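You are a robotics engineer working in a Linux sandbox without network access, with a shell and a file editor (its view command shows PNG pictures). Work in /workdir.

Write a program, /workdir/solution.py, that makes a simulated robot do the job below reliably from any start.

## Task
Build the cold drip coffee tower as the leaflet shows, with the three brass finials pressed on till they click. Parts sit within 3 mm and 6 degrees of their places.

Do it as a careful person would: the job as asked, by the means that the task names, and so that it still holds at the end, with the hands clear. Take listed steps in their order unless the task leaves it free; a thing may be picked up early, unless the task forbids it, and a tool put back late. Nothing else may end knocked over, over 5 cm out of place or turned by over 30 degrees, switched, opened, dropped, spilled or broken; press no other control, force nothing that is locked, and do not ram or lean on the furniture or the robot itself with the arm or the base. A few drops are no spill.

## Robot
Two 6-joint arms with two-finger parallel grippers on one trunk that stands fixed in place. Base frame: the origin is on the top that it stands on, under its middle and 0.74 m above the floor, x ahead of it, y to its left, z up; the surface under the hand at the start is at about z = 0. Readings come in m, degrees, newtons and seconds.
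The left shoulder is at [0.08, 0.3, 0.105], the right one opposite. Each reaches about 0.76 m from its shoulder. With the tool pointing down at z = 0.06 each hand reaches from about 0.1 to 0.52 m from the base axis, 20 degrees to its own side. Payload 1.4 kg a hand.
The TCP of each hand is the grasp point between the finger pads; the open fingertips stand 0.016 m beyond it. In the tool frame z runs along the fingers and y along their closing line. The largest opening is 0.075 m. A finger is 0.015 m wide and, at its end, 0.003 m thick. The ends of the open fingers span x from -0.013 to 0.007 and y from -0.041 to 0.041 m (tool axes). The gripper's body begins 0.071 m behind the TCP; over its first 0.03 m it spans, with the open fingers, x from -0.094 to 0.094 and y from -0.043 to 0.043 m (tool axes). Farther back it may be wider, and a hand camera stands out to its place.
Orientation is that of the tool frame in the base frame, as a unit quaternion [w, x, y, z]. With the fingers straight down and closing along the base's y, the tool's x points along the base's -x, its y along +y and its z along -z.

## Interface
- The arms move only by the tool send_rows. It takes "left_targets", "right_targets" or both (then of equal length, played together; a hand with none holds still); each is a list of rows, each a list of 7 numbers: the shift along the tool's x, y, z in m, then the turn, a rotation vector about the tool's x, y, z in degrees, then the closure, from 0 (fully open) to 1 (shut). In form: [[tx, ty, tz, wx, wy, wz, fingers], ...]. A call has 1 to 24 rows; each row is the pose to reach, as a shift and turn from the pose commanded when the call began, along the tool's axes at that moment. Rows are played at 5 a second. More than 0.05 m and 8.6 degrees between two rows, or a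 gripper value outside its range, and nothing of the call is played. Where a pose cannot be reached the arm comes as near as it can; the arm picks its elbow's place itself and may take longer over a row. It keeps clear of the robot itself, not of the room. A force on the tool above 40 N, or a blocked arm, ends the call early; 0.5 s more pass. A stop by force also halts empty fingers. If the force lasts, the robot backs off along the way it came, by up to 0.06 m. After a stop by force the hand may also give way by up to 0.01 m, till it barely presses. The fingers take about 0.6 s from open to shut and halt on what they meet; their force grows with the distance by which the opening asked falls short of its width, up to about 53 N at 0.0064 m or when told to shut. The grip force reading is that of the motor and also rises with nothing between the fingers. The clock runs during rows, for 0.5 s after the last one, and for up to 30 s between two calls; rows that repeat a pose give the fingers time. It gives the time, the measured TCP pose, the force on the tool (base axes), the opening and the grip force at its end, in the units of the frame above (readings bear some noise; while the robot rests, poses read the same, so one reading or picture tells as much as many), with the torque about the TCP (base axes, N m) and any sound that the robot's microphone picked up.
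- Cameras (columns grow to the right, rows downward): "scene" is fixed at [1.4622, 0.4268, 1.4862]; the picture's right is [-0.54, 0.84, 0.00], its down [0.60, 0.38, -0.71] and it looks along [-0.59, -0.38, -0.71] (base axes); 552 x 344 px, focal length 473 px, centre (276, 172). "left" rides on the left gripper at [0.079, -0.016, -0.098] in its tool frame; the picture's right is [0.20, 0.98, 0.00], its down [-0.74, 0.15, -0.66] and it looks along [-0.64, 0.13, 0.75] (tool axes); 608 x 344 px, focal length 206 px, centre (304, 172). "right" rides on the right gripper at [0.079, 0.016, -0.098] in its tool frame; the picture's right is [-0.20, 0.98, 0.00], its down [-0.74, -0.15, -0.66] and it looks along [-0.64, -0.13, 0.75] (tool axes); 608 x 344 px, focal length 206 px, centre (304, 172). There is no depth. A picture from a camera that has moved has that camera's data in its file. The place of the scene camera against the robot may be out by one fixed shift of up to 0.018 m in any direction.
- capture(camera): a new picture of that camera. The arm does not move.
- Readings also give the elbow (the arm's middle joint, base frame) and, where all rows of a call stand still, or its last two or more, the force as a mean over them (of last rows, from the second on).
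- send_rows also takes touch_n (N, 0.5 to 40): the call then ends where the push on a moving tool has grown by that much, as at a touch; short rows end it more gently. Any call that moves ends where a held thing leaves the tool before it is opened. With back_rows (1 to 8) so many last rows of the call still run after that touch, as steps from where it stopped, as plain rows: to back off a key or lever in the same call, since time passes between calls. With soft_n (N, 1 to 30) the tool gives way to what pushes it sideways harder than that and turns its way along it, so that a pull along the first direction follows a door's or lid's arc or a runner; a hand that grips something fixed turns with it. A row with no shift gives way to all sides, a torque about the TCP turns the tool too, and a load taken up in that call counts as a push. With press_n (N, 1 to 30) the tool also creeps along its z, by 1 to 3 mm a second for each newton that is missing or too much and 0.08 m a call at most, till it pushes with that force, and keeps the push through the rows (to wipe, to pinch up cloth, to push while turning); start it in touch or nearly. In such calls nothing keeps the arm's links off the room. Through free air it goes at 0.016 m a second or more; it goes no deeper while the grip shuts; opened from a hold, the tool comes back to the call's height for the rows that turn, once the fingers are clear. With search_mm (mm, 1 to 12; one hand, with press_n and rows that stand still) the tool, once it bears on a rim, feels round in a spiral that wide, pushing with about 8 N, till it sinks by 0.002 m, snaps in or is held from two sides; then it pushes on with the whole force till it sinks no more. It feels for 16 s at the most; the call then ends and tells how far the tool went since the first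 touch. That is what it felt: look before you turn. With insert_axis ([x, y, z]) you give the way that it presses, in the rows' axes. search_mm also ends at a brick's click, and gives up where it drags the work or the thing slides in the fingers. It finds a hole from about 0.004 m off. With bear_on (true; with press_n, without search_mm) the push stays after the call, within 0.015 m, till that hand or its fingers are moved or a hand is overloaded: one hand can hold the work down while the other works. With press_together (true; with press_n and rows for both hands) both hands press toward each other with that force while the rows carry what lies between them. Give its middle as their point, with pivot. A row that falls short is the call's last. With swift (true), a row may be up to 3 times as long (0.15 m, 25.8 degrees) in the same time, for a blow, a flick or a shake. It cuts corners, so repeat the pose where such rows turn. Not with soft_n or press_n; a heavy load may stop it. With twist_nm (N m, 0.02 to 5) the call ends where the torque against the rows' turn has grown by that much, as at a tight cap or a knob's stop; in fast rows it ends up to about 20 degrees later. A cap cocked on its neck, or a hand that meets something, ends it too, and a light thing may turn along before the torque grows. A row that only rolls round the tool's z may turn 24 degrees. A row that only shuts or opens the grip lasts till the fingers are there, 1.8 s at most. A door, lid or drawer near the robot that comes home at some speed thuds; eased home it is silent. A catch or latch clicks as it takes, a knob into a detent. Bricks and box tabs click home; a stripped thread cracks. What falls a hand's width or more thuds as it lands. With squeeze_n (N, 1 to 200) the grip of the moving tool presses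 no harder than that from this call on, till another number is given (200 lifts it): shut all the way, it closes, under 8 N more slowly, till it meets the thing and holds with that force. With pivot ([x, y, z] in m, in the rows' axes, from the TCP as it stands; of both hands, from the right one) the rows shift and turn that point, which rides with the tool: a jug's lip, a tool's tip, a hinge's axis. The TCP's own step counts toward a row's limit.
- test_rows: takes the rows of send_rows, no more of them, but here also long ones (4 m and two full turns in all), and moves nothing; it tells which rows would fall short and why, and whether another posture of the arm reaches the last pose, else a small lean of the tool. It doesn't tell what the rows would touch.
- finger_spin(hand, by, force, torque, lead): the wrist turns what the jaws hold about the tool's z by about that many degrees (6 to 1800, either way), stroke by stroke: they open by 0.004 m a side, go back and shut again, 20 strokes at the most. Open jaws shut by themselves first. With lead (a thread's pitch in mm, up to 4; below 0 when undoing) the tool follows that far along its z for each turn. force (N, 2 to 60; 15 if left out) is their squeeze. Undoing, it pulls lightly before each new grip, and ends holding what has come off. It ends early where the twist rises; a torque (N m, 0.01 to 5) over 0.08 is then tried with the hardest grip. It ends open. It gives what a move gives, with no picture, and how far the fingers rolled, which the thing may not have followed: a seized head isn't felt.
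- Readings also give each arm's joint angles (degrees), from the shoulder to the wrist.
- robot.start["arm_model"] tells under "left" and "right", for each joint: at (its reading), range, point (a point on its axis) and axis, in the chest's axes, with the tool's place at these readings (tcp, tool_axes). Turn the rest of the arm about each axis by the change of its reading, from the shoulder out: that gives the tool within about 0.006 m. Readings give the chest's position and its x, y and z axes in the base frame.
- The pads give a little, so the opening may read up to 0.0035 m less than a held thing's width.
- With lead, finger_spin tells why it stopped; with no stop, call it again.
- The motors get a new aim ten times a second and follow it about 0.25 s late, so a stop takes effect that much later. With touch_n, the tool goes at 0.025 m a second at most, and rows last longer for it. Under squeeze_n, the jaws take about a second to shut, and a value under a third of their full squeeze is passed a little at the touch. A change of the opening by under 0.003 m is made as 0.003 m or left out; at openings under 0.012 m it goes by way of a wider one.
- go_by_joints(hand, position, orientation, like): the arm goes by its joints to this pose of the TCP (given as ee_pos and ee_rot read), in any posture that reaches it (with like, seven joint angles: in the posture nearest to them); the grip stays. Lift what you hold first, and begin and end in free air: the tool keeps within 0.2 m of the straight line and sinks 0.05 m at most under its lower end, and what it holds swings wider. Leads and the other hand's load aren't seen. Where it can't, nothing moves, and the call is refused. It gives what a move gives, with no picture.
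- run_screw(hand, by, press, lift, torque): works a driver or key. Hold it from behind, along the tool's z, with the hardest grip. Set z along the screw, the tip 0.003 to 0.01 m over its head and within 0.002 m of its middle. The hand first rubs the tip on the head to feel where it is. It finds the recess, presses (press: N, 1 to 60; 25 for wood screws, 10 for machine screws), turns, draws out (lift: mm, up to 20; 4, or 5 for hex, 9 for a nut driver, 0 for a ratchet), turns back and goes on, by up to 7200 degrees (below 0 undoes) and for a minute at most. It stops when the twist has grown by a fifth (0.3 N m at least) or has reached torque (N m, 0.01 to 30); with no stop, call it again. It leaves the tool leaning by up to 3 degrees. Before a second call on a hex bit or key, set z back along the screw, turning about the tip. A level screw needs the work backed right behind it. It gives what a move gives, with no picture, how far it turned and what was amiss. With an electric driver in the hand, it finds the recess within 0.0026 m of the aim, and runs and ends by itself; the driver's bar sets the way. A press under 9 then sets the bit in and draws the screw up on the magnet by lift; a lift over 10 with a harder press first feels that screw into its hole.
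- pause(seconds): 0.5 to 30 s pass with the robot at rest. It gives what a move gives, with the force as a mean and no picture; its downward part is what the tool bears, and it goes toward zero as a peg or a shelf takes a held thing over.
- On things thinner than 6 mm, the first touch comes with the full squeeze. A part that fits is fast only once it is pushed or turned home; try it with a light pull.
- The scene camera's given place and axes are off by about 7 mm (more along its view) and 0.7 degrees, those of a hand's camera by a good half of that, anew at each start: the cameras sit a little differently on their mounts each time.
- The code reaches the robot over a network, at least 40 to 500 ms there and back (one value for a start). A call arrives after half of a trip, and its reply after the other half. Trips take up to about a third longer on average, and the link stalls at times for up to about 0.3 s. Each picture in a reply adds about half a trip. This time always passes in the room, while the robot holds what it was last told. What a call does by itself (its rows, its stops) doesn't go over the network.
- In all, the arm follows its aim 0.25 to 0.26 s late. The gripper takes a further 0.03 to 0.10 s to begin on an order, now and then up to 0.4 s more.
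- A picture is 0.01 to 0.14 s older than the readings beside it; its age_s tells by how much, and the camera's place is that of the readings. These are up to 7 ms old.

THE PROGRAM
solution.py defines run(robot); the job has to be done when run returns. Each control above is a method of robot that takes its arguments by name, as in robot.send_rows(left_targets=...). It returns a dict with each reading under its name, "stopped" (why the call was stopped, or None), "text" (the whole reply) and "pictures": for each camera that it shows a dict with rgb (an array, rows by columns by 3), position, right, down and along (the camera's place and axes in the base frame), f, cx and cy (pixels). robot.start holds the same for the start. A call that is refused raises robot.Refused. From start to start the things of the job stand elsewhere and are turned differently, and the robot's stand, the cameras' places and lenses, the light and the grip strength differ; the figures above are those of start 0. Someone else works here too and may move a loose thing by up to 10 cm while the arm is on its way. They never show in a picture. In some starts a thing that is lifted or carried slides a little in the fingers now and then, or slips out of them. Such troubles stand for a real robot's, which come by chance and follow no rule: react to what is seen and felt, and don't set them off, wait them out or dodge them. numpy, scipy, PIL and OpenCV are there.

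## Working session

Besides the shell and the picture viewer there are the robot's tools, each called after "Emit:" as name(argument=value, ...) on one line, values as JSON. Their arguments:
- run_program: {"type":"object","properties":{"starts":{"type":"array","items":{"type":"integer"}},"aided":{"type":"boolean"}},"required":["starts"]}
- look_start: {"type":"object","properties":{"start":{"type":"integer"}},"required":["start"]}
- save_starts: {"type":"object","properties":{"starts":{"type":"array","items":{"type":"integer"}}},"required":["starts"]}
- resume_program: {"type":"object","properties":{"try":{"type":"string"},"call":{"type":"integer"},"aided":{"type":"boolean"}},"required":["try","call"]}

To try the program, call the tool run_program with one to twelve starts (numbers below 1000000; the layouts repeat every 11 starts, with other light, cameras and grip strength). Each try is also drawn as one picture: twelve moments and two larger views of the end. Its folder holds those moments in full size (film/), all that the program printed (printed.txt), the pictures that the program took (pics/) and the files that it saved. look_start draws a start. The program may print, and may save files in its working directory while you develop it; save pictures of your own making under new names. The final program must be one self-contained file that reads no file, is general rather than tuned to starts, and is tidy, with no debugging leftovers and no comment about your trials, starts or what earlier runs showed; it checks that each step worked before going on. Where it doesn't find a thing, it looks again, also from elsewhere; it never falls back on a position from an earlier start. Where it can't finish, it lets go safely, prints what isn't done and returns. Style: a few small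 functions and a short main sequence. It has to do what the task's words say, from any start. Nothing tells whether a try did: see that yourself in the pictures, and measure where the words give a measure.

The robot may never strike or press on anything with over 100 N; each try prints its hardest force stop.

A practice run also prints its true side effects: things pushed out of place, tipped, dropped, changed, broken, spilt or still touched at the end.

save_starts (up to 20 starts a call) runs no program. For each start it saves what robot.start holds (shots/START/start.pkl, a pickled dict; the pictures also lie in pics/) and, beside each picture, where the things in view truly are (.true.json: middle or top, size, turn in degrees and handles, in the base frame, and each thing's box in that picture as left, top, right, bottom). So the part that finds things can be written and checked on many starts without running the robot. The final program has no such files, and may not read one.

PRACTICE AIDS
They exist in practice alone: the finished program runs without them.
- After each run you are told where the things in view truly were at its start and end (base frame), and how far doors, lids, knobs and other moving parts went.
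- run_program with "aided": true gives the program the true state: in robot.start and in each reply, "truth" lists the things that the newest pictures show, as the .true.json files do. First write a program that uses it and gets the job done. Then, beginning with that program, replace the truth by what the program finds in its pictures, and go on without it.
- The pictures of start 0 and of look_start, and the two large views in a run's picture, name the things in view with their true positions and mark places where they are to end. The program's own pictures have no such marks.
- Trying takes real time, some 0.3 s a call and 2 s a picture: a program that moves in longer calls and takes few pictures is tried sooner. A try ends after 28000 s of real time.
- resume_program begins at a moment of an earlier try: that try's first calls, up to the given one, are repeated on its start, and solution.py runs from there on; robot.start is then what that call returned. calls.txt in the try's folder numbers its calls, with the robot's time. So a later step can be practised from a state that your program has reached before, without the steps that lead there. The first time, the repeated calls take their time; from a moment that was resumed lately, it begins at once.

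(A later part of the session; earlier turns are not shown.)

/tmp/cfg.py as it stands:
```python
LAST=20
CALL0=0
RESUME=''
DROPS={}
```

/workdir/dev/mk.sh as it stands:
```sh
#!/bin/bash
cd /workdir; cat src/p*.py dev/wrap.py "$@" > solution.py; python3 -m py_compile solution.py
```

```bash
cd /workdir; cat src/p6* src/p7*
```

```text
# ---------------------------------------------------------------- moving

BACKLASH = np.array([0.17, 0.32, 0.36, 0.28, 0.2, 0.18])  # command that friction swallows when a joint reverses
FULL_OPENING = 0.075
PARKED = np.array([-20, -25, 65, 78, 90, 0])


def row_length(joints):
    """The steps between postures, each as a share of the longest row that is used."""
    tools = forward('right', joints)[6]
    spin = np.degrees(Rotation.from_matrix((inv(tools[:-1]) @ tools[1:])[:, :3, :3]).magnitude())
    return np.maximum.reduce([norm(np.diff(tools[:, :3, 3], axis=0), axis=1) / 0.045, spin / 7.5,
                              abs(np.diff(joints, axis=0)).max(1) / 11])


def send(scene, arm, commands):
    """Plays a list of joint commands as rows, and raises if the arm is stopped or cannot follow."""
    line = np.array([arm.command, *commands])
    line = np.concatenate([np.linspace(start, end, 2 + int(length))[1:]
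                           for start, end, length in zip(line, line[1:], row_length(line))])
    for batch in np.split(line, range(24, len(line), 24)):
        twists = map(to_twist, inv(forward(arm.hand, arm.command)[6]) @ forward(arm.hand, batch)[6])
        rows = [[*twist[:3].tolist(), *np.degrees(twist[3:]).tolist(), arm.closure] for twist in twists]
        reply = scene.robot.send_rows(**{arm.hand + '_targets': rows})
        for step in np.diff([arm.command, *batch], axis=0):
            arm.way = np.where(abs(step) > 0.02, np.sign(step), arm.way)
        for each in scene.arms.values():
            each.read(reply)
        halted = reply['stopped'] or 'out of reach' in reply['text'] and 'the arm fell short'
        arm.command = arm.joints if halted else batch[-1]
        scene.clicks += any(sound in str(reply.get('heard')) for sound in ('snap', 'click'))
        scene.knocks += any(cause in str(reply['stopped']) for cause in ('blocked', 'force'))
        if arm.load and arm.opening < 0.5 * arm.width:
            arm.load.lose()
            arm.load, halted = None, 'the part has slipped out of the fingers'
        if halted:
            raise Trouble(halted)
    return reply


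def travel(scene, arm, goal):
    """Takes the arm to a posture by a free way, slowly near both ends."""
    path = route(Space(scene, arm), arm.true_joints, goal)
    fine = np.concatenate([between(start, end, 0.002)[1:] for start, end in zip(path, path[1:])])
    step = row_length(np.array([path[0], *fine]))
    pace = np.minimum(0.22 + 0.3 * np.minimum(step.cumsum(), step.sum() - step.cumsum()), 0.8)
    rows = np.flatnonzero(np.diff(np.floor((step / pace).cumsum())))
    lag = arm.command - arm.joints - arm.way * BACKLASH / 2
    scene.belief.loosen(arm.errors, 0.1 * np.r_[arm.FIXED, arm.PLAY])
    scene.belief.loosen(arm.stand, spread(1, 0.6, 0.06, 0.03))
    send(scene, arm, [arm.reading_for(fine[row]) + lag * (1 - row / len(fine)) for row in [*rows, len(fine) - 1]])


def park(scene, arm):
    """Folds the arm up high, turned to where it is clear of things."""
    postures = PARKED + np.outer([0, -25, 25, -50, 50], np.eye(6)[0])
    travel(scene, arm, postures[Space(scene, arm).gaps(postures)[0].argmax()])


def glide(scene, arm, tool, pace=0.008):
    """Moves the tool straight to a frame near by, allowing for the joints' friction."""
    twist = to_twist(inv(arm.pose) @ tool)
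    count = 1 + int(max(norm(twist[:3]), 0.15 * norm(twist[3:])) / pace)
    line = arm.reach(np.array([arm.pose @ from_twist(twist * (row + 1) / count) for row in range(count)]))
    if np.isnan(line).any() or abs(np.diff([arm.true_joints, *line], axis=0)).max() > 25:
        raise Unreachable('out of reach')
    change = line - arm.true_joints
    reverses = (abs(change[-1]) > 0.12) & (np.sign(change[-1]) != arm.way)
    commands = arm.command + change + reverses * np.sign(change[-1]) * BACKLASH
    return send(scene, arm, np.clip(commands, LIMITS[0] + 0.1, LIMITS[1] - 0.1))


def settle(scene, arm, thing, goal, within, pace=0.008):
    """Glides until the fingers, or the thing that they hold, are believed to stand in the goal frame; returns the rest."""
    for glides_left in (3, 2, 1, 0):
        hold = inv(thing.pose) @ arm.pose
        tool = arm.relieved(goal @ hold, goal)
        rest = apart(thing.pose, tool @ inv(hold))
        if rest < within or not glides_left:
            return rest
        glide(scene, arm, tool, pace)


def yielding(arm, joints, point, force):
    """How many degrees each soft joint gives as the tool presses on a point with this force."""
    return np.r_[force, np.cross(point, force)] @ joint_twists(arm.hand, arm.frames(joints)) / STIFFNESS


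def push(scene, arm, point, force):
    """Sets the command so far beyond the readings that the tool presses on a point with this force."""
    command = np.clip(arm.joints + yielding(arm, arm.true_joints, point, force), LIMITS[0] + 0.1, LIMITS[1] - 0.1)
    return send(scene, arm, np.linspace(arm.command, command, 3 + int(abs(command - arm.command).max() / 2))[1:])


def set_jaws(scene, arm, opening):
    arm.closure = float(np.clip(1 - opening / FULL_OPENING, 0, 1))
    send(scene, arm, [arm.command] * 2)


def look(scene, arm):
    return View(scene, arm, scene.robot.capture(camera=arm.hand)['pictures'][arm.hand])


# ---------------------------------------------------------------- finding

SYMMETRY = {'base': 120, 'shelf': 120, 'rack': 360, 'leaflet': 360}  # all others are round
TABLE = (-0.2, -0.85), (0.58, 0.3)
SPOTS = {'right': [(0.28, -0.28, 0), (0.3, -0.45, 0), (0.22, -0.62, 0), (0.05, -0.55, 0), (-0.05, -0.6, 0.12),
                   (0.18, -0.35, 0), (0.36, -0.1, 0), (0.2, -0.05, 0), (0, -0.17, 0)],
         'left': [(0.36, 0.1, 0), (0.3, -0.1, 0), (0.14, 0.08, 0)]}


def spins(kind):
    return turn('z', np.arange(0, 360, SYMMETRY.get(kind, 15)))


@functools.lru_cache(maxsize=None)
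def rests(kind):
    """The frames in which a thing stays put on a level top, the most upright first."""
    if kind in SYMMETRY:
        return [np.eye(4)]
    shape, found = SHAPES[kind], []
    hull = ConvexHull(shape.corners[:, ::2])
    for (x, z, offset), ends in zip(hull.equations, hull.points[hull.simplices]):
        rest = shift(z=-offset) @ turn('y', np.degrees(np.arctan2(x, -z)))
        (along, _, height), feet = carry(rest, shape.middle[None])[0], ends @ rest[0, ::2]
        if x > -1e-6 and abs(along - feet.mean()) < np.ptp(feet) / 2 + 0.003 and np.ptp(feet) > 0.3 * height:
            found.append(shift(-along) @ rest)
    return sorted(found, key=lean)


@functools.lru_cache(maxsize=None)
def sketch(kind, rest):
    """Points on a resting thing and on the top round it, their materials, and which of them are on the thing."""
    points, materials, frame = [], [], rests(kind)[rest]
    for name, offset, count in [(kind, frame, 50)] + [(name, offset, 4) for name, offset in STOCK if kind == 'rack']:
        shape = SHAPES[name]
        nearest = [shape.pieces[number].material
                   for number in np.argmin([piece.distance(shape.dots) for piece in shape.pieces], axis=0)]
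        chosen = RANDOM.choice(np.flatnonzero(np.array(nearest) != 'faint'), count)
        points += [*carry(offset, shape.dots[chosen] * 0.9 + shape.middle * 0.1)]
        materials += [MATERIALS.index(nearest[number]) for number in chosen]
    if kind == 'leaflet':
        face = SHAPES[kind].pieces[0]
        around = face.middle + 1.15 * (np.linspace(*face.ends, 5).reshape(-1, 3) - face.middle)
        around = around[abs((around - face.middle) / (face.corners.max(0) - face.middle)).max(1) > 1.1]
    else:
        sides, around = ConvexHull(carry(frame, SHAPES[kind].corners)[:, :2]).equations, ring(1, 0, 24)
        around *= ((0.012 - sides[:, 2]) / np.maximum(around[:, :2] @ sides[:, :2].T, 1e-6)).min(1)[:, None]
    materials += [np.bincount(materials).argmax()] * len(around)
    return np.r_[points, around], np.array(materials), np.arange(len(materials)) < len(points)


def heat(view, places, level):
    """For each resting thing and each of its places: the likeness summed on it and round it, and the points counted.

    What is known to stand higher than the level is left out.
    """
    grid = np.mgrid[4:view.size[0]:8, 4:view.size[1]:8].T
    solids = [solid for solid in view.scene.solids() if carry(solid[2], solid[1].corners)[:, 2].max() > level + 0.003]
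    covered = np.any([np.isfinite(depth) for _, _, depth in view.hits(grid.reshape(-1, 2), solids)], axis=0)
    covered = cv2.dilate(covered.reshape(grid.shape[:2]).astype(np.uint8), np.ones((2, 2))) > 0
    maps, not_table = np.zeros((len(MATERIALS), *view.size[::-1])), 1 - likeness(view.colour, FAINT) ** 2
    for material in {material for resting in places for material in sketch(*resting)[1]}:
        maps[material] = likeness(view.colour, material) * not_table
    maps[GLASS] = np.clip(tint(view.colour) / 0.07, 0, 1)
    for resting, frames in places.items():
        points, materials, inside = sketch(*resting)
        sums, near = np.zeros((len(frames), 2, 2)), view.within(*view.project(frames[:, :3, 3]), border=-40)
        shares = np.c_[inside / inside.sum(), ~inside / (~inside).sum()]
        for some in np.array_split(np.flatnonzero(near), 1 + near.sum() // 1000):
            pixels, depth = view.project(carry(frames[some], points))
            column, row = np.moveaxis(np.clip(pixels, 0, view.size - 1).astype(int), -1, 0)
            weight = (view.within(pixels, depth) & ~covered[row // 8, column // 8]) / (1 + (depth / view.arm.RANGE) ** 4)
            sums[some] = np.stack([(maps[materials, row, column] * weight) @ shares, weight @ shares], axis=1)
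        yield sums


def guesses(views, restings, low, high, level=0.0):
    """For each kind of thing and way of resting: the few poses within a level rectangle that look most like it."""
    places = {}
    for kind, rest in restings:
        step, lying = 0.003 + 0.07 * SHAPES[kind].radius, 1 < lean(rests(kind)[rest]) < 179
        x, y, angle = np.mgrid[low[0]:high[0]:step * (1 + 0.3 * lying), low[1]:high[1]:step * (1 + 0.3 * lying),
                               0:360 if lying else SYMMETRY.get(kind, 1):15].reshape(3, -1)
        places[kind, rest] = shift(x, y, level) @ turn('z', angle)
    totals = [0] * len(places)
    for view in views:
        totals = [total + sums for total, sums in zip(totals, heat(view.recall(), places, level))]
    found = []
    for ((kind, rest), frames), sums in zip(places.items(), totals):
        score = (sums[:, 0] / (sums[:, 1] + [0.25, 0.05])) @ [1, -1]
        for _ in range(4):
            best = frames[score.argmax()]
            if score.max() > 0.12:
                found.append((kind, best @ rests(kind)[rest]))
            score[norm(frames[:, :2, 3] - best[:2, 3], axis=1) < 0.6 * SHAPES[kind].radius] = 0
    return found


def weigh(scene, views, thing, pose, leaning):
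    """Puts a thing near a pose and fits it to all views; returns the share of its outline that they bear out."""
    rough = thing.kind in SYMMETRY or lean(pose) > 20
    thing.put(scene.belief, pose, spread(5 + 4 * rough, 6 * leaning, 7 * leaning, 6 * rough),
              shift(*carry(pose, thing.shape.middle[None])[0]))
    lengths = np.array([len(view.recall().contour(thing)[0]) for view in views])
    best = np.argsort(-lengths)[:4]
    shares = np.nan_to_num([views[number].recall().fit(thing, need=0.4) for number in best])
    return shares @ lengths[best] / (lengths[best].sum() + 10) - 0.08 * leaning


def find(scene, views, things, candidates, leanings=(False,)):
    """Gives things those of the candidate poses that fit best; things that are not found stay without a parent."""
    trials = []
    for (kind, pose), leaning in itertools.product(candidates, leanings):
        thing = next(thing for thing in things if thing.kind == kind)
        with scene.belief.trial():
            share = weigh(scene, views, thing, pose, leaning)
            trials.append((share + 0.1 * (share > 0.42 and any(pose is hint for hint in thing.hints)), kind, thing.pose, leaning))
        thing.parent = None
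    say('find', ' '.join(f'{kind[:4]}:{share:.2f}@{pose[0,3]:.3f},{pose[1,3]:.3f},{pose[2,3]:.3f} L{lean(pose):.0f}{"*" * leaning}' for share, kind, pose, leaning in sorted(trials, key=lambda trial: -trial[0])[:8]))
    for share, kind, pose, leaning in sorted(trials, key=lambda trial: -trial[0]):
        thing = next((thing for thing in things if thing.kind == kind and not thing.parent), None)
        core = carry(pose, np.linspace([0, 0, 0.005], [0, 0, SHAPES[kind].high[2] - 0.005], 9))
        taken = any(other.shape.distance(carry(inv(other.pose), core)).min() < 0.003 for other in scene.things
                    if other.known and (kind in (other.kind, 'shelf') or not other.built and other.kind != 'rack'))
        if thing and share > 0.42 and not taken:
            weigh(scene, views, thing, pose, leaning)
    refit(views, things)


def find_upright(scene, views, things):
    restings = sorted({(thing.kind, 0) for thing in things})
    find(scene, views, things, guesses(views, restings, *TABLE))


def find_fallen(scene, views, thing, low, high):
    """Seeks a thing within a rectangle, resting any way on the table or on something flat, or leaning on it."""
    restings = [(thing.kind, rest) for rest in range(len(rests(thing.kind)))]
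    candidates = [(thing.kind, pose) for pose in thing.hints] + guesses(views, restings, low, high)
    for flat in scene.every('base', 'shelf', 'rack'):
        if flat.known:
            corners = carry(flat.pose, flat.shape.corners)
            start, end = np.maximum(low, corners.min(0)[:2]), np.minimum(high, corners.max(0)[:2])
            if (start < end).all():
                candidates += guesses(views, restings, start, end, corners[:, 2].max())
    find(scene, views, [thing], candidates, (False, True))


def refit(views, things):
    for view, thing in itertools.product(views, things):
        if thing.known:
            view.recall().fit(thing, need=0.6)


def look_at(scene, arm, spots, distance, slope):
    """A picture of each spot that the arm can get a view of; spots above the table are seen more from the side."""
    views = []
    for spot in np.array(spots, float):
        with contextlib.suppress(Unreachable):
            travel(scene, arm, viewpoint(Space(scene, arm), spot, distance, slope - 200 * spot[2]))
            views.append(look(scene, arm))
    return views


def sweep(scene, slope):
    """Pictures of the whole table from above."""
    views = []
    for hand, spots in SPOTS.items():
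        views += look_at(scene, scene.arms[hand], spots, 0.4, slope)
        park(scene, scene.arms[hand])
    return views


def survey(scene):
    """Finds everything on the table, the large and plain things first, and looks again for what is missing."""
    (base,), (leaflet,), views = scene.every('base'), scene.every('leaflet'), []
    find_upright(scene, [View(scene, scene.mast, scene.robot.start['pictures']['scene'])], [leaflet])
    if leaflet.known:
        leaflet.put(scene.belief, leaflet.pose, spread(15, 0, 0, 4))
    for slope in (70, 58, 80):
        views += sweep(scene, slope)
        refit(views, [leaflet])
        for kinds, afresh in itertools.product(INVENTORY, (True, False)):
            group = scene.every(*kinds)
            if not all(thing.known for thing in group):
                wanted = [thing for thing in group if afresh and thing is not leaflet or not thing.known]
                for thing in wanted:
                    thing.parent = None
                find_upright(scene, views, wanted)
        say('survey', [thing.kind for thing in scene.things if not thing.known])
        if all(thing.known for thing in scene.things):
            break
    base.built, scene.safe_height = 'base', 0.115
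    scene.ground = [thing.pose[:2, 3] for thing in scene.things if thing.known and thing.root is thing is not leaflet]
    set_jaws(scene, scene.arms['left'], 0.012)


def relocate(scene, thing):
    """Finds a lost thing again: first round about where it was last, then anywhere on the table."""
    views = []
    if thing.hints:
        spot = carry(thing.hints[0], thing.shape.middle[None])[0] * [1, 1, 0]
        views = look_at(scene, scene.arms['right'], [spot, *spot + ring(0.1, 0, 4)], 0.33, 65)
        find_fallen(scene, views, thing, spot[:2] - 0.2, spot[:2] + 0.2)
    if not thing.known:
        find_fallen(scene, views + sweep(scene, RANDOM.uniform(55, 80)), thing, *TABLE)
    if not thing.known:
        raise Trouble(f'the {thing.kind} is not to be found')
    if thing.kind == 'base' and thing.hints:
        thing.rest = thing.rest @ min(spins('base'), key=lambda spin: -np.trace(inv(thing.hints[0]) @ thing.pose @ spin))
```

```bash
cd /workdir; cat src/p8*
```

```text
# ---------------------------------------------------------------- picking

# In millimetres: the grasp's offset from the part's axis, the height of the fingertips on the part,
# the width held and the opening to come and go with; then the tool's tilts to choose from, and how far
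# the pads keep back so that a finger in a round hole bears on both its edges.
Grip = collections.namedtuple('Grip', 'offset tips width opening tilts back', defaults=[0])
GRIPS = {
    'base': Grip(-51.6, 19.5, 19, 36, (0, 10)),
    'drip dish': Grip(40, 6.5, 1.5, 22, (10, 20, 0)),
    'carafe': Grip(0, 77, 46, 70, (20, 30, 10)),
    'funnel': Grip(0, 10, 52, 75, (20, 10, 30, 0)),
    'pale post': Grip(0, 100, 18, 38, (25, 32, 40, 50)),
    'shelf': Grip(-37.2, 2, 35.5, 49, (25, 30, 35, 40, 43), 2.2),
    'coffee cylinder': Grip(0, 70, 56, 75, (35, 45, 55)),
    'filter': Grip(0, 50, 12, 24, (36, 40, 44)),
    'spreader': Grip(0, 7, 56, 75, (35, 40, 45)),
    'dark post': Grip(0, 70, 18, 38, (35, 42, 50, 60)),
    'finial': Grip(0, 5, 20, 38, (55, 52, 48)),
    'globe': Grip(0, 84, 48, 72, (58, 54, 64)),
    'lid': Grip(0, 7, 54, 75, (52, 50, 47)),
    'needle': Grip(0, 106, 20, 38, (80, 85, 76)),
}
PAD = 0.009  # from the TCP to the middle of the pads
SLIDE = np.r_[0.0025, 0, 0.0025, 0, 0.06, 0]  # the spread of a slide, in the tool's axes
LIFT = 0.015  # how far the hand and its load keep over a part as they come and go


def grasp(kind, side, tilt):
    """The tool's frame in the part's."""
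    grip = GRIPS[kind]
    height = (grip.tips + 7 * np.cos(np.radians(tilt)) + 6.3 * np.sin(np.radians(tilt))) * MM
    return shift(grip.offset * MM, -np.sign(side) * grip.back * MM, height) @ pointing(side, tilt) @ shift(z=-PAD)


def holds(kind, pose):
    """The holds to choose from on a part that stands or lies in this pose, the handiest first."""
    grip, lying = GRIPS[kind], lean(pose) > 30
    return [grasp(kind, side, tilt) @ shift(z=-0.002 * lying)
            for tilt in ((55, 62, 70, 80, 90) if lying else (*grip.tilts, 15, 2))
            for side in (90, -90)[:1 + bool(grip.offset)]]


def clearance(kind, pose):
    """How far the open fingers must rise to be clear of a part in this pose."""
    return (carry(pose, SHAPES[kind].corners) - carry(pose, [[0, 0, GRIPS[kind].tips * MM]]))[:, 2].max() + 0.004


def open_space(scene, kind, *touched):
    """The room as the right arm meets it with its fingers opened for a part."""
    return Space(scene, scene.arms['right'], touched, [(jaws(GRIPS[kind].opening * MM), np.eye(4))])


def hover_height(kind):
    """How far a part keeps over its seat's mouth until it is seen not to have slid askew."""
    return LIFT + 0.3 * SHAPES[kind].high[0]


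def easiest(space, kind, pose, hold, depth=0.01, mouth=None):
    """How easily a part in this pose is reached with this hold, there and straight above, and in which spin.

    Up to the depth the tool should keep its tilt, and its camera should see the mouth, if there is one.
    """
    heights = np.array([0, depth + 0.004, max(depth + hover_height(kind), clearance(kind, pose) + LIFT)])
    upright = shift(z=heights) @ (pose @ spins(kind))[:, None] @ hold
    tools = space.arm.relieved(upright, upright)
    tipped = np.degrees(norm((tools - upright)[:, 1, :3, 2], axis=1))
    strain = np.nan_to_num(norm((space.arm.reach(tools[:, 0])[:, 4:] - [90, 0]) / 90, axis=1))
    ease = np.minimum(space.ease(tools), 1.2 - tipped / 5) * (1 - 0.1 * strain)
    if mouth is not None:
        cameras = space.arm.camera_at(tools[:, 1])
        for number in np.flatnonzero(ease > 0):
            seen = (off_centre(cameras[number, None], mouth)[0] < 1.1
                    and space.open_view(cameras[number, :3, 3], mouth, 0.01, space.touched))
            ease[number] *= 1 if seen else 0.7
    return ease.max(), spins(kind)[ease.argmax()]


def easiest_at(scene, seat, hold):
    return easiest(open_space(scene, seat.kind, seat.holder), seat.kind, seat.pose, hold, seat.depth, seat.mouth)


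def choose(scene, parts, seat):
    """The part to take and the hold on it that suit both the pick and the seat, or else the pick alone."""
    options, first = [], seat.kind == 'shelf' and min(parts, key=lambda part: norm(part.pose[:2, 3] - SHOULDER))
    for rank, hold in enumerate(holds(seat.kind, parts[0].pose)):
        placing, _ = easiest_at(scene, seat, hold)
        for part in parts:
            picking, spin = easiest(open_space(scene, part.kind, part, part.parent), part.kind, part.pose, hold)
            ease = min(1.5 * picking, placing) * (1 - 0.04 * rank / (1 + bool(GRIPS[part.kind].offset)))
            if picking > 0:
                options.append((max(ease, 0) + 0.05 * picking + (part is first and ease > 0.3), part, spin, hold, 180 - lean(hold), picking, placing))
    if not options:
        raise Trouble(f'there is no way to hold the {seat.kind}')
    _, part, spin, hold, *info = max(options, key=lambda option: option[0])
    say('choose', seat.kind, np.array(info), part.pose[:3, 3], round(lean(part.pose)))
    part.rest = part.rest @ spin
    return part, hold


def follow_slide(scene, views, part):
    """Tries whether the held part has clearly slid along the jaws' faces, and raises if that has tipped it."""
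    before, trials = scene.belief.mean[part.slot].copy(), []
    weights = np.sqrt([len(view.contour(part)[0]) + 1 for view in views])
    for angle in (None, 0, -9, 9, -18, 18, -27, 27):
        with scene.belief.trial():
            if angle is not None:
                scene.belief.mean[part.slot][4] += np.radians(angle)
                part.loosen(SLIDE)
            shares = np.nan_to_num([view.fit(part, need=0.3) for view in views], nan=0.5)
            twist = scene.belief.mean[part.slot] - before
        tipped = abs(twist[4]) > np.radians(7)
        handicap = (1 + tipped) * (angle is not None) / norm(weights)
        trials.append((np.average(shares, weights=weights) - handicap, twist, tipped))
        if angle is None and shares.min() > 0.68:
            break
    merit, twist, tipped = max(trials, key=lambda trial: trial[0])
    say('slide?', np.round([trial[0] for trial in trials], 2), np.degrees(twist[4]).round(1)) if merit > trials[0][0] or tipped else None
    if merit > 0.35 and (tipped or merit > trials[0][0]):
        scene.belief.mean[part.slot] += twist
        part.loosen(SLIDE)
        if tipped:
            raise Trouble(f'the {part.kind} has slid in the fingers')


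def observe(scene, thing, hands=('right',), need=0.45, part=None):
    """Takes pictures and fits a thing, then the part in or just out of the hand, then whatever else is near.

    The plainest piece of what the thing is built into goes first, so that the rest is sought close by. The right
    camera judges the part's distance poorly, so that is left to the left one as far as it looks from the side.
    Returns the best share found of the outline of each thing in sight.
    """
    right, views, shares = scene.arms['right'], [look(scene, scene.arms[hand]) for hand in hands], {}
    near = [other for other in scene.things
            if other.known and other is not part and norm(other.pose[:3, 3] - thing.pose[:3, 3]) < 0.22]
    pile, leaders = [other for other in near if other.root is thing.root], {}

    def fit(view, other, need):
        share = view.fit(other, need)
        if share >= shares.get(other, 0):
            shares[other] = share
        DEV.setdefault('shares', {})[view.arm.hand, other] = share  # DEV

    for view in views:
        view.fit(view.arm.fingers)
        leaders[view] = max(pile, key=lambda other: (view.contour(other)[3] != GLASS).sum())
        for other in dict.fromkeys([leaders[view], thing]):
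            fit(view, other, need if other in (thing, thing.root) else 0.55)
        if view.arm is not right:
            view.fit(right.fingers, need=0.6)
    if right.load and len(views) > 1:
        follow_slide(scene, views, right.load)
    for view in views:
        if part:
            own, other = (unit(part.middle - arm.camera.pose[:3, 3]) for arm in (right, view.arm))
            part.loosen_along(0.002 * own * (1 - (own @ other) ** 2) * (len(view.contour(part)[0]) >= 5))
            fit(view, part, need)
        for other in near:
            if other not in (leaders[view], thing):
                fit(view, other, 0.65)
    return shares


def take_hold(scene, part, hold):
    """Brings the open fingers down round a part, checking on the way that it is there, and shuts them."""
    arm, grip, top = scene.arms['right'], GRIPS[part.kind], clearance(part.kind, part.pose)
    above = shift(z=top + LIFT) @ part.pose @ hold
    set_jaws(scene, arm, grip.opening * MM)
    travel(scene, arm, arm.reach(arm.relieved(above, above)))
    part.root.loosen(spread(5, 0, 0, 2.5) if part.root.kind == 'rack' else spread(2, 0, 0, 1))
    sure = 0.4 if part.hints or part.root.hints or part.kind == 'needle' else 0.52
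    for heights, need in (((top + LIFT, top / 2 + 0.003), sure), ((top / 2, 0), 0.25)):
        part.loosen(spread(1.5 if part.root is part else 0.7, 0, 0, 0))
        shares = observe(scene, part, need=max(need, 0.4))
        say('pick', np.round([shares.get(part.root, np.nan), shares.get(part, np.nan)], 2), (to_twist(inv(part.pose) @ arm.pose @ inv(hold)) * 1000).round(1))
        if shares.get(part, 1) < need or part.root.kind == 'rack' and shares.get(part.root, 1) < 0.35:
            (part if part.built or shares.get(part.root, 0) > 0.5 else part.root).lose()
            raise Trouble(f'the {part.kind} is not where it was')
        for height, within in zip(heights, (0.005, 0.0012 + heights[1] / 4)):
            rest = settle(scene, arm, arm.fingers, shift(z=height) @ part.pose @ hold, within)
            if rest > within + 0.006:
                raise Trouble(f'the hand does not get to the {part.kind}')
    if rest > within:
        push(scene, arm, part.middle, np.zeros(3))
    set_jaws(scene, arm, 0)
    say('closed', arm.opening, (to_twist(inv(part.pose) @ arm.pose @ inv(hold)) * 1000).round(1))
    if abs(arm.opening - grip.width * MM) > min(0.005, grip.width * MM * 0.3 + 0.0025) or arm.opening < 0.0008:
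        let_go(scene, part)
        part.lose()
        raise Trouble(f'the fingers have missed the {part.kind}')


def let_go(scene, part):
    """Opens the fingers and lifts them clear of the part."""
    arm = scene.arms['right']
    arm.load = None
    set_jaws(scene, arm, GRIPS[part.kind].opening * MM)
    settle(scene, arm, arm.fingers, shift(z=clearance(part.kind, part.pose) + LIFT) @ arm.pose, 0.004, 0.006)


def withdraw(scene):
    """Lifts the right hand straight up until its load, or else its fingers, are clear of everything."""
    arm, rises = scene.arms['right'], np.arange(0.01, 0.125, 0.004)
    thing = arm.load or arm.fingers
    clear = scene.gap(thing, shift(z=rises) @ thing.pose) > 0.008
    goal = shift(z=rises[clear.argmax()] + 0.01) @ arm.pose
    glide(scene, arm, arm.relieved(goal, goal), 0.004)


def pick(scene, part, hold):
    """Lifts a part. The jaws centre it between them and leave it as it is along their faces."""
    arm, pad = scene.arms['right'], shift(z=PAD)
    take_hold(scene, part, hold)
    off = to_twist(inv(arm.pose @ pad) @ part.pose @ hold @ pad) * [1, 0, 1, 0, 1, 0]
    arm.load, arm.width, part.hints = part, arm.opening, [part.pose]
    part.put(arm.fingers, arm.pose @ pad @ from_twist(off) @ inv(hold @ pad), spread(1.5, 1.5, 1.5, 1.5), arm.pose @ pad)
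    withdraw(scene)
    shares = observe(scene, part)
    say('lifted', arm.opening, round(shares.get(part, -1), 2), (scene.belief.mean[part.slot] * 1000).round(1))


def free_place(scene, part, seat):
    """A free place on the table to lay the held part, if possible one from which it can be taken to its seat."""
    space, hold, options = open_space(scene, part.kind), inv(part.pose) @ scene.arms['right'].pose, []
    ways = [(rest, [other for other in holds(part.kind, rest) if seat.holder.known and easiest_at(scene, seat, other)[0] > 0.2])
            for rest in rests(part.kind)]
    for rest, wanted in ways * (400 // len(ways)):
        pose = shift(*RANDOM.dirichlet([0.5] * 3) @ RANDOM.choice(scene.ground, 3)) @ turn('z', RANDOM.uniform(0, 360)) @ rest
        if scene.gap(part, pose) > 0.025:
            ease, spin = easiest(space, part.kind, pose, hold)
            if ease > 0.2:
                onward = max([easiest(space, part.kind, pose, other)[0] for other in wanted], default=0)
                options.append((min(ease, 0.7) + 2 * np.clip(onward, 0, 0.9) - lean(rest) / 360, pose @ spin))
    if not options:
        raise Trouble(f'there is no place to lay the {part.kind}')
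    say('free place', len(options), max(options, key=lambda option: option[0])[0])
    return max(options, key=lambda option: option[0])[1]


def set_down(scene, seat):
    """Lays the held part on the table."""
    arm = scene.arms['right']
    part, pose = arm.load, free_place(scene, arm.load, seat)
    above = shift(z=hover_height(part.kind)) @ pose
    travel(scene, arm, arm.reach(arm.relieved(above @ inv(part.pose) @ arm.pose, above)))
    observe(scene, part)
    settle(scene, arm, part, shift(z=0.006) @ pose, 0.003)
    glide(scene, arm, shift(z=-0.011) @ arm.pose, 0.003)
    push(scene, arm, part.middle, np.zeros(3))
    part.put(scene.belief, pose, spread(6, 0, 0, 5), shift(*part.middle))
    let_go(scene, part)
    shares = observe(scene, part)
    say('laid', shares.get(part), part.pose[:3, 3], lean(part.pose))


# ---------------------------------------------------------------- placing

PECKS = [0, 0, *(0.0016 * np.exp(2j * np.pi * np.arange(5) / 5)), *(0.003 * np.exp(2j * np.pi * np.arange(0.5, 6) / 6))]


def misfit(part, seat):
    """The part's foot in the seat's frame."""
    return (inv(seat.pose) @ part.pose)[:3, 3]


def watch(scene, part, seat, spin, across):
    """Brings the left camera, if it can, to where it sees the seat's mouth and is out of the right arm's way."""
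    arm, watcher, expected = scene.arms['right'], scene.arms['left'], []
    for height in (0, max(clearance(part.kind, seat.pose) + LIFT, seat.depth + hover_height(part.kind))):
        tool = shift(z=height) @ seat.pose @ spin @ inv(part.pose) @ arm.pose
        real = arm.physical(arm.reach(arm.relieved(tool, tool)))
        expected += arm.bodies(real, [(jaws(GRIPS[part.kind].opening * MM), np.eye(4))])[1:]
    space = Space(scene, watcher, expected=expected)
    with contextlib.suppress(Unreachable):
        travel(scene, watcher, viewpoint(space, seat.mouth, min(0.14 + part.shape.radius, 0.19), 28, across, part.shape.high[0] + 0.01, [part, seat.holder]))


def inspect(scene, part, seat, tag=''):
    """Looks at a part and its holder with both hands' cameras."""
    DEV['shares'] = {}  # DEV
    shares, right = observe(scene, seat.holder, MIRROR, part=part), scene.arms['right']
    rel = adjoint(inv(shift(*seat.mouth))) @ (part.jacobian - seat.holder.jacobian)
    say(tag, np.round([DEV['shares'].get((h, t), np.nan) for h in MIRROR for t in (seat.holder, part)], 2), (misfit(part, seat) * 1000).round(1), round(lean(inv(seat.pose) @ part.pose), 1), 'sd', (1000 * np.sqrt(np.diag(rel @ scene.belief.cov @ rel.T))[:3]).round(1), 'lag', (right.command - right.joints).round(1))
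    return shares


def doubt(part, seat):
    """The level direction in which the part's foot is least surely known against its seat, times that spread."""
    effect = (adjoint(inv(shift(*part.pose[:3, 3]))) @ (part.jacobian - seat.holder.jacobian))[:2]
    variance, axes = np.linalg.eigh(effect @ part.belief.cov @ effect.T)
    return axes[:, 1] * np.sqrt(variance[1])


def hover(scene, part, seat, spin):
    """Carries the part over its seat and measures both afresh, since either may have shifted on the way."""
    arm, above = scene.arms['right'], seat.pose @ shift(z=seat.depth + hover_height(part.kind)) @ spin
    travel(scene, arm, arm.reach(arm.relieved(above @ inv(part.pose) @ arm.pose, above)))
    watch(scene, part, seat, spin, seat.mouth - arm.camera.pose[:3, 3])
    part.loosen(spread(2.5, 2.5, 2, 2))
    tower = [thing for thing in scene.things if thing.built and thing.known]
    for thing in tower:
        thing.loosen(spread(0.3, 0.1, 0.1, 0.2))
    shares = inspect(scene, part, seat, 'hover')
    if shares.get(seat.holder, 0) < 0.35:
        seat.holder.loosen(spread(2, 1, 1, 1))
        if max([shares[thing] for thing in tower if thing in shares], default=1) < 0.45:
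            seat.holder.root.lose()
        raise Trouble(f'the {seat.holder.kind} is not where it was')


def lower(scene, part, seat, aim):
    """Lowers the part into its seat, a deep one in stages; returns whether it got there."""
    arm = scene.arms['right']
    for height in [*np.arange(seat.depth - 0.011, 0.01, -0.03), 0]:
        goal = seat.pose @ shift(z=height - 0.0015) @ aim
        glide(scene, arm, arm.relieved(goal @ inv(part.pose) @ arm.pose, goal), 0.003)
        part.loosen(spread(0.5, 0.5, 0.5, 0.5))
        seat.holder.loosen(spread(1.5 if seat.holder.kind == 'carafe' else 0.3, 0, 0, 0))
        inspect(scene, part, seat, 'down')
        if not seat.holds(part, height):
            return False
    return True


def insert(scene, part, seat, spin):
    """Lines the part up over its seat and lowers it; where it lands on the rim, tries again a little to one side."""
    arm, drift = scene.arms['right'], np.zeros(2)
    for attempt, peck in enumerate(PECKS):
        aim = shift(*np.array([peck.real, peck.imag]) - drift) @ spin
        if attempt == 1:
            watch(scene, part, seat, spin, seat.mouth - scene.arms['left'].camera.pose[:3, 3])
        for _ in range(3):
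            settle(scene, arm, part, seat.pose @ shift(z=seat.depth + 0.004) @ aim, 0.0008)
            inspect(scene, part, seat, 'near')
            if norm(doubt(part, seat)) > 0.0011:
                watch(scene, part, seat, spin, doubt(part, seat))
                inspect(scene, part, seat, 'near2')
            if norm(misfit(part, seat)[:2] - aim[:2, 3]) < 0.0009:
                break
        start = misfit(part, seat)[:2]
        if lower(scene, part, seat, aim):
            return
        drift += (np.clip(misfit(part, seat)[:2] - start, -0.003, 0.003) - drift) / 2
        push(scene, arm, part.pose[:3, 3], np.zeros(3))
        settle(scene, arm, part, shift(z=0.005) @ part.pose, 0.002)
    withdraw(scene)
    set_down(scene, seat)
    raise Trouble(f'the {part.kind} does not go in')


def centre(scene, part, seat):
    """Shifts the carafe, which has play in its dish, onto the tower's axis: by its neck or by the funnel in it."""
    arm, stack = scene.arms['right'], [part] + [seat.holder] * (part.kind == 'funnel')
    for _ in range(6):
        off = seat.holder.root.pose[:2, 3] - np.mean([thing.pose[:2, 3] for thing in stack], axis=0)
        say('centre', (off * 1000).round(1))
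        if norm(off) < 0.001:
            break
        glide(scene, arm, shift(*off) @ arm.pose)
        stack[-1].loosen(spread(1, 0, 0.3, 0))
        inspect(scene, part, seat, 'centred')


def release(scene, part, seat):
    """Lets go of a part in its seat and makes sure that it stays down and upright."""
    part.put(seat.holder, seat.pose, spread(1.2, 2, 1.5, 1))
    let_go(scene, part)
    if inspect(scene, part, seat, 'after').get(part, 0) < 0.3:
        part.lose()
    if not part.known or not seat.holds(part, 0.001) or lean(part.pose) > 5:
        raise Trouble(f'the {part.kind} is not in its place')
    if part.kind != 'finial':
        scene.belief.measure(np.eye(len(scene.belief.mean))[part.slot][2:5] * [[1], [0.06], [0.06]],
                             -scene.belief.mean[part.slot][2:5] * [1, 0.06, 0.06], 0.0005)


def place(scene, part, seat):
    """Puts the held part in its seat. If the hold does not allow it, lays it down to be taken anew."""
    ease, spin = easiest_at(scene, seat, inv(part.pose) @ scene.arms['right'].pose)
    if ease <= 0:
        set_down(scene, seat)
        raise Trouble(f'the {part.kind} needs another hold')
    hover(scene, part, seat, spin)
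    insert(scene, part, seat, spin)
    if part.kind in ('carafe', 'funnel'):
        centre(scene, part, seat)
    release(scene, part, seat)


def pressing_hold(scene, part):
    """The hold on a seated finial that leaves the wrist the most room to press."""
    arm, space, options = scene.arms['right'], open_space(scene, part.kind, part, part.parent), []
    for tilt, spin in itertools.product(range(50, 76, 5), turn('z', np.arange(0, 360, 5))):
        tool = part.pose @ spin @ grasp(part.kind, 0, tilt)
        joints = arm.reach(tool)
        if arm.headroom(joints).min() > 5:
            give = yielding(arm, joints, part.pose[:3, 3], [0, 0, -1])[3]
            force = (LIMITS[1, 3] - arm.reading_for(joints)[3]) / give
            ease = space.ease(np.array([[tool, shift(z=clearance(part.kind, part.pose) + LIFT) @ tool]]))[0]
            if ease > 0:
                options.append((min(force / 24, 1) + 0.4 * min(ease, 0.7) - 0.001 * (tilt + abs(joints[4] - 90)), inv(part.pose) @ tool, tilt, force, ease))
    if not options:
        raise Trouble('there is no way to press the finial')
    say('pressing', np.array(max(options, key=lambda option: option[0])[2:]))
    return max(options, key=lambda option: option[0])[1]


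def press_home(scene, part):
    """Takes a seated finial anew and presses it straight down, harder and harder, until it clicks."""
    arm, clicks = scene.arms['right'], scene.clicks
    if not part.known:
        raise Trouble('the finial is not on its post')
    take_hold(scene, part, pressing_hold(scene, part))
    for force in (5, 10, 14, 17, 20, 23, 26):
        reply = push(scene, arm, part.pose[:3, 3], [0, 0, -force])
        say('press', force, reply['right_ft_force'], (arm.pose[:3, 3] * 1000).round(1), arm.command.round(1), (arm.command - arm.joints).round(1))
        if scene.clicks > clicks:
            break
    for force in (force / 2, 2, 0):
        push(scene, arm, part.pose[:3, 3], [0, 0, -force])
    let_go(scene, part)
    if scene.clicks == clicks:
        raise Trouble('the finial has not clicked')
```

```bash
cd /workdir; cat src/p9*; cat dev/go.py; cat dev/s2.py; cat dev/wrap.py
```

```text
# ---------------------------------------------------------------- the job

# What goes on what; in millimetres, the height of its foot over that of its holder, and how deep it engages.
Step = collections.namedtuple('Step', 'name kind on hole height depth')
STEPS = [
    Step('drip dish', 'drip dish', 'base', None, 19, 5),
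    Step('carafe', 'carafe', 'drip dish', None, 3, 13),
    Step('funnel', 'funnel', 'carafe', None, 80, 8),
    *[Step(f'pale post {hole + 1}', 'pale post', 'base', hole, 10, 14) for hole in range(3)],
    Step('lower shelf', 'shelf', 'base', None, 149, 26),
    Step('coffee cylinder', 'coffee cylinder', 'lower shelf', None, -8, 20),
    Step('filter', 'filter', 'coffee cylinder', None, 24, 71),
    Step('spreader', 'spreader', 'coffee cylinder', None, 89, 6),
    *[Step(f'dark post {hole + 1}', 'dark post', 'lower shelf', hole, 12, 14) for hole in range(3)],
    Step('upper shelf', 'shelf', 'lower shelf', None, 127, 22),
    *[Step(f'finial {hole + 1}', 'finial', 'upper shelf', hole, 12, 10) for hole in range(3)],
    Step('globe', 'globe', 'upper shelf', None, -4, 16),
    Step('lid', 'lid', 'globe', None, 92, 6),
    Step('needle', 'needle', 'lid', None, -87, 104),
]


class Seat:
    """The place where a part belongs, riding on its holder."""

    def __init__(self, holder, step):
        self.holder, self.kind, self.depth = holder, step.kind, step.depth * MM
        self.slack = np.clip(self.depth / 2, 0.003, 0.0055)  # how much too high a seated part may seem
        self.offset = shift(z=step.height * MM) @ (np.eye(4) if step.hole is None else HOLES[step.hole])

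    @property
    def pose(self):
        return self.holder.pose @ self.offset

    @property
    def mouth(self):
        return (self.pose @ shift(z=self.depth))[:3, 3]

    def holds(self, part, height):
        """Whether a part is in the seat, and not beside it, down to about this height."""
        off = misfit(part, self)
        return off[2] < height + self.slack and norm(off[:2]) < 0.0036 + 2 * norm(doubt(part, self))


def roomier(scene, base):
    """A pose close to the base's own, and clear of other things, in which the arm is least cramped as it builds."""
    x, y, angle = np.mgrid[-0.045:0.046:0.005, -0.045:0.046:0.005, -24:25:4].reshape(3, -1)
    moved = np.hypot(x, y) + 0.0003 * abs(angle)
    poses, moved = (shift(x, y) @ base.pose @ turn('z', angle))[moved < 0.046], moved[moved < 0.046]
    reach = norm((poses[:, None] @ [np.eye(4), *HOLES])[..., :2, 3] - SHOULDER, axis=-1)
    gap = np.concatenate([scene.gap(base, some) for some in np.array_split(poses, 50)])
    merit = np.minimum(reach[:, 1:].min(1), 0.19) + 0.5 * np.minimum(reach[:, 0], 0.235) - 0.15 * moved
    return poses[np.argmax(merit - 2 * np.maximum(0.02 - gap, 0))]


def drag(scene, base, goal):
    """Takes the base by the web on its leading side and draws it over the table."""
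    arm, space, start, options = scene.arms['right'], open_space(scene, 'base', base), base.pose, []
    for spin, side, tilt in itertools.product(spins('base'), (90, -90), GRIPS['base'].tilts):
        hold = spin @ grasp('base', side, tilt)
        ease = space.ease(np.array([[shift(z=z) @ pose @ hold for pose in (start, goal) for z in (0, 0.025)]]))[0]
        options.append((min(ease, 1) + 0.3 * unit(hold[:2, 3]) @ unit((inv(start) @ goal)[:2, 3]) - 0.005 * tilt - 9 * (ease <= 0), hold))
    merit, hold = max(options, key=lambda option: option[0])
    say('drag', merit, start[:3, 3], to_twist(inv(start) @ goal))
    take_hold(scene, base, hold)
    for share in np.linspace(0, 1, 2 + int(apart(start, goal) / 0.005))[1:]:
        settle(scene, arm, arm.fingers, start @ from_twist(share * to_twist(inv(start) @ goal)) @ hold, 0.004)
        say('dragging', round(share, 2), (to_twist(inv(goal @ hold) @ arm.pose) * 1000).round(1), arm.reply['right_ft_force'], arm.opening, (arm.command - arm.joints).round(1))
    push(scene, arm, goal[:3, 3], np.zeros(3))
    base.put(scene.belief, goal, spread(6, 0, 0, 6))
    let_go(scene, base)
    shares = observe(scene, base)
    say('dragged', shares.get(base), to_twist(inv(goal) @ base.pose))


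def make_room(scene, seat):
    """Draws the base a little away from the right shoulder if need be, and numbers its holes, the nearest last."""
    base = seat.holder
    goal = roomier(scene, base)
    if apart(base.pose, goal) > 0.006:
        if scene.arms['right'].load:
            set_down(scene, seat)
        drag(scene, base, goal)
    base.rest = base.rest @ min(spins('base'), key=lambda spin: norm((base.pose @ spin @ HOLES[2])[:2, 3] - SHOULDER))
    scene.site = base.pose


def seat_for(scene, step):
    return Seat(next(thing for thing in scene.things if thing.built == step.on), step)


def build(scene, step):
    """Puts the step's part in its place, going on from wherever an earlier attempt has left things."""
    arm, seat = scene.arms['right'], seat_for(scene, step)
    parts = [thing for thing in scene.every(step.kind) if not thing.built]
    for thing in [seat.holder, *parts]:
        if not thing.known:
            relocate(scene, thing.root)
    park(scene, scene.arms['left'])
    if step is STEPS[0] and (scene.site is None or apart(seat.holder.pose, scene.site) > 0.02):
        make_room(scene, seat)
    if not arm.load:
        pick(scene, *choose(scene, [part for part in parts if part.hints][:1] or parts, seat))
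    part = arm.load
    place(scene, part, seat)
    part.built = step.name


def persist(scene, name, attempts, action, *arguments):
    """Tries an action until it works, drawing the hand back after each failure; returns whether it did."""
    arm = scene.arms['right']
    for _ in range(attempts):
        try:
            action(scene, *arguments)
            return True
        except (Trouble, ValueError, scene.robot.Refused) as trouble:
            print(f'{name}: {trouble}')
            say('TROUBLE', name, trouble, _tb.format_exc() if isinstance(trouble, ValueError) else '')
        with contextlib.suppress(Trouble, scene.robot.Refused):
            if not arm.load:
                set_jaws(scene, arm, arm.opening + 0.016 * (arm.closure == 1))
            withdraw(scene)
        if scene.knocks >= 3:
            break
    return False


def assemble(scene):
    """Takes the steps in their order for as long as they work; returns what is left undone."""
    undone = []
    for number, step in enumerate(STEPS):
        if any(thing.built == step.name for thing in scene.things): continue  # DEV
        dev_step(scene, number, step)  # DEV
        if not persist(scene, step.name, 8, build, step):
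            if scene.arms['right'].load:
                persist(scene, 'laying down', 3, set_down, seat_for(scene, step))
            return undone + [later.name for later in STEPS[number:]]
        part = next(thing for thing in scene.things if thing.built == step.name)
        if step.kind == 'finial' and not persist(scene, step.name, 3, press_home, part):
            undone.append('pressing ' + step.name)
    return undone


def run(robot):
    scene = Scene(robot)
    for hand, arm in scene.arms.items():
        View(scene, arm, robot.start['pictures'][hand]).fit(arm.fingers)
    undone = assemble(scene) if persist(scene, 'survey', 3, survey) else [step.name for step in STEPS]
    for arm in scene.arms.values():
        persist(scene, 'parking', 3, park, arm)
    print('Not done: ' + ', '.join(undone) if undone else 'The tower is built.')
"""python3 dev/go.py LAST [run step]: builds solution.py for the truth-started test, optionally resumed"""
import sys,glob,base64,zlib,os
os.chdir('/workdir'); last=int(sys.argv[1]); res,call='',0
if len(sys.argv)>2:
    f=glob.glob(f'runs/{sys.argv[2]}/snap/step{int(sys.argv[3]):02d}_*.pkl')[0]; call=int(f.split('_')[-1][:-4])
    res=base64.b64encode(zlib.compress(open(f,'rb').read())).decode(); print('resume',sys.argv[2],'call',call)
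open('/tmp/cfg.py','w').write(f'LAST={last}\nCALL0={call}\nRESUME={res!r}\nDROPS={os.environ.get("DROPS","{}")}\n')
os.system('dev/mk.sh /tmp/cfg.py dev/s2.py '+os.environ.get('EXTRA',''))
_run,_send=run,send
class _Enough(Exception): pass
def dev_step(scene,i,step):
    snapshot(scene,f"step{i:02d}_{DEV['n']}"); DEV['step']=step.name
    if i>=LAST: raise _Enough()
    say('STEP',step.name)
def send(scene,arm,commands):
    rows=DROPS.get(DEV.get('step'))
    if rows and arm.load and len(commands)>=12:
        del DROPS[DEV['step']]; say('FORCED DROP'); part=arm.load
        _send(scene,arm,commands[:rows]); part.lose(); arm.load=None
        set_jaws(scene,arm,arm.opening+0.008); set_jaws(scene,arm,0); raise Trouble('forced drop')
    return _send(scene,arm,commands)
def run(robot):
    robot=_Proxy(robot)
    try:
        if RESUME:
            import base64,zlib; scene=_restore(_pickle.loads(zlib.decompress(base64.b64decode(RESUME))),robot); DEV['n']=CALL0
            print('undone',assemble(scene))
            for arm in scene.arms.values(): park(scene,arm)
        else: _run(robot)
    except _Enough: print('enough')
    except Exception as e: say(_tb.format_exc()); print('CRASH',repr(e)[:200])
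    finally: robot.capture(camera='scene'); finish()


# ======== development wrapper
import pickle as _pickle, time as _time, os as _os, traceback as _tb, sys as _sys
np.set_printoptions(precision=4, suppress=True, linewidth=200)
DEV = {'n': 0, 'log': [], 'scene': None, 'truth': None, 't0': _time.time(), 'snap': True, 'time_s': 0, 'fits': []}
class _Proxy:
    def __init__(s, robot):
        s.robot, s.start, s.Refused = robot, robot.start, robot.Refused
        DEV['truth'] = robot.start.get('truth'); DEV['log'].append(('start', {}, robot.start))
    def __getattr__(s, name):
        def call(**kw):
            r = getattr(s.robot, name)(**kw); DEV['n'] += 1
            DEV['time_s'] = r.get('time_s', DEV['time_s'])
            if r.get('truth'): DEV['truth'] = r['truth']
            q = dict(r); q['pictures'] = {c: {k: v for k, v in p.items() if k != 'rgb'} for c, p in (r.get('pictures') or {}).items()}
            DEV['log'].append((name, kw, q))
            if r.get('stopped'): say('STOPPED', r['stopped'])
            for line in r.get('text', '').split('\n'):
                if 'heard' in line or 'short' in line: say('TEXT', line)
            return r
        return call
def say(*a):
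    with open('say.txt', 'a') as f: print(f"[{DEV['n']} {DEV['time_s']:.0f}s {_time.time()-DEV['t0']:.0f}r]", *a, file=f)
def _state(scene):
    own = [t for a in scene.arms.values() for t in (a.camera, a.fingers)]
    objs = [scene.belief] + list(scene.arms.values()) + own + scene.things + [scene.mast.camera, scene.mast]
    ref = lambda v: ('@', objs.index(v)) if isinstance(v, (Thing, Arm, Belief, Mast)) else v
    dump = lambda o: {k: ref(v) for k, v in o.__dict__.items() if k not in ('shape', 'cached', 'robot', 'reply', 'arms', 'things')}
    return [dump(o) for o in objs + [scene]]
def _restore(state, robot=None):
    scene = Scene.__new__(Scene)
    objs = [Belief.__new__(Belief)] + [Arm.__new__(Arm) for _ in range(2)] + [Thing.__new__(Thing) for _ in range(len(state) - 4)]
    mast = 'mast' in state[-1]
    if mast: objs[-1] = Mast.__new__(Mast)
    for o, d in zip(objs + [scene], state):
        o.__dict__.update({k: objs[v[1]] if isinstance(v, tuple) and len(v) == 2 and isinstance(v[0], str) and v[0] == '@' else v for k, v in d.items()})
    if mast: objs = objs[:-2]
    for t in objs[3:]: t.shape = SHAPES.get(t.kind); t.__dict__.setdefault('hints', [])
    scene.__dict__.setdefault('site', None)
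    for a in objs[1:3]: a.cached = (None, None); a.fingers.shape = jaws(round(a.opening, 4)); a.reply = {a.hand + '_joint angles': np.insert(a.joints, 2, 0), a.hand + '_opening': a.opening}
    scene.robot, scene.arms, scene.things = robot, {a.hand: a for a in objs[1:3]}, objs[7:]
    scene.belief.cov = scene.belief.cov.astype(float); scene.__dict__.setdefault('clicks', 0); scene.__dict__.setdefault('knocks', 0)
    scene.__dict__.setdefault('ground', [t.pose[:2, 3] for t in scene.things if t.known and t.root is t and t.kind != 'leaflet'])
    return scene
def snapshot(scene, name):
    _os.makedirs('snap', exist_ok=True); _pickle.dump(_state(scene), open(f'snap/{name}.pkl', 'wb'))
_look = look
def look(scene, arm):
    view = _look(scene, arm); DEV['scene'] = scene
    if DEV['snap']: snapshot(scene, f"{DEV['n']:03d}_{arm.hand}")
    return view
def truths():
    T = DEV['truth'] or []; return T['things'] if isinstance(T, dict) else T
def finish():
    _pickle.dump(DEV['log'], open('log.pkl', 'wb')); print('cpu', round(_time.process_time()), 'real', round(_time.time() - DEV['t0']))
```

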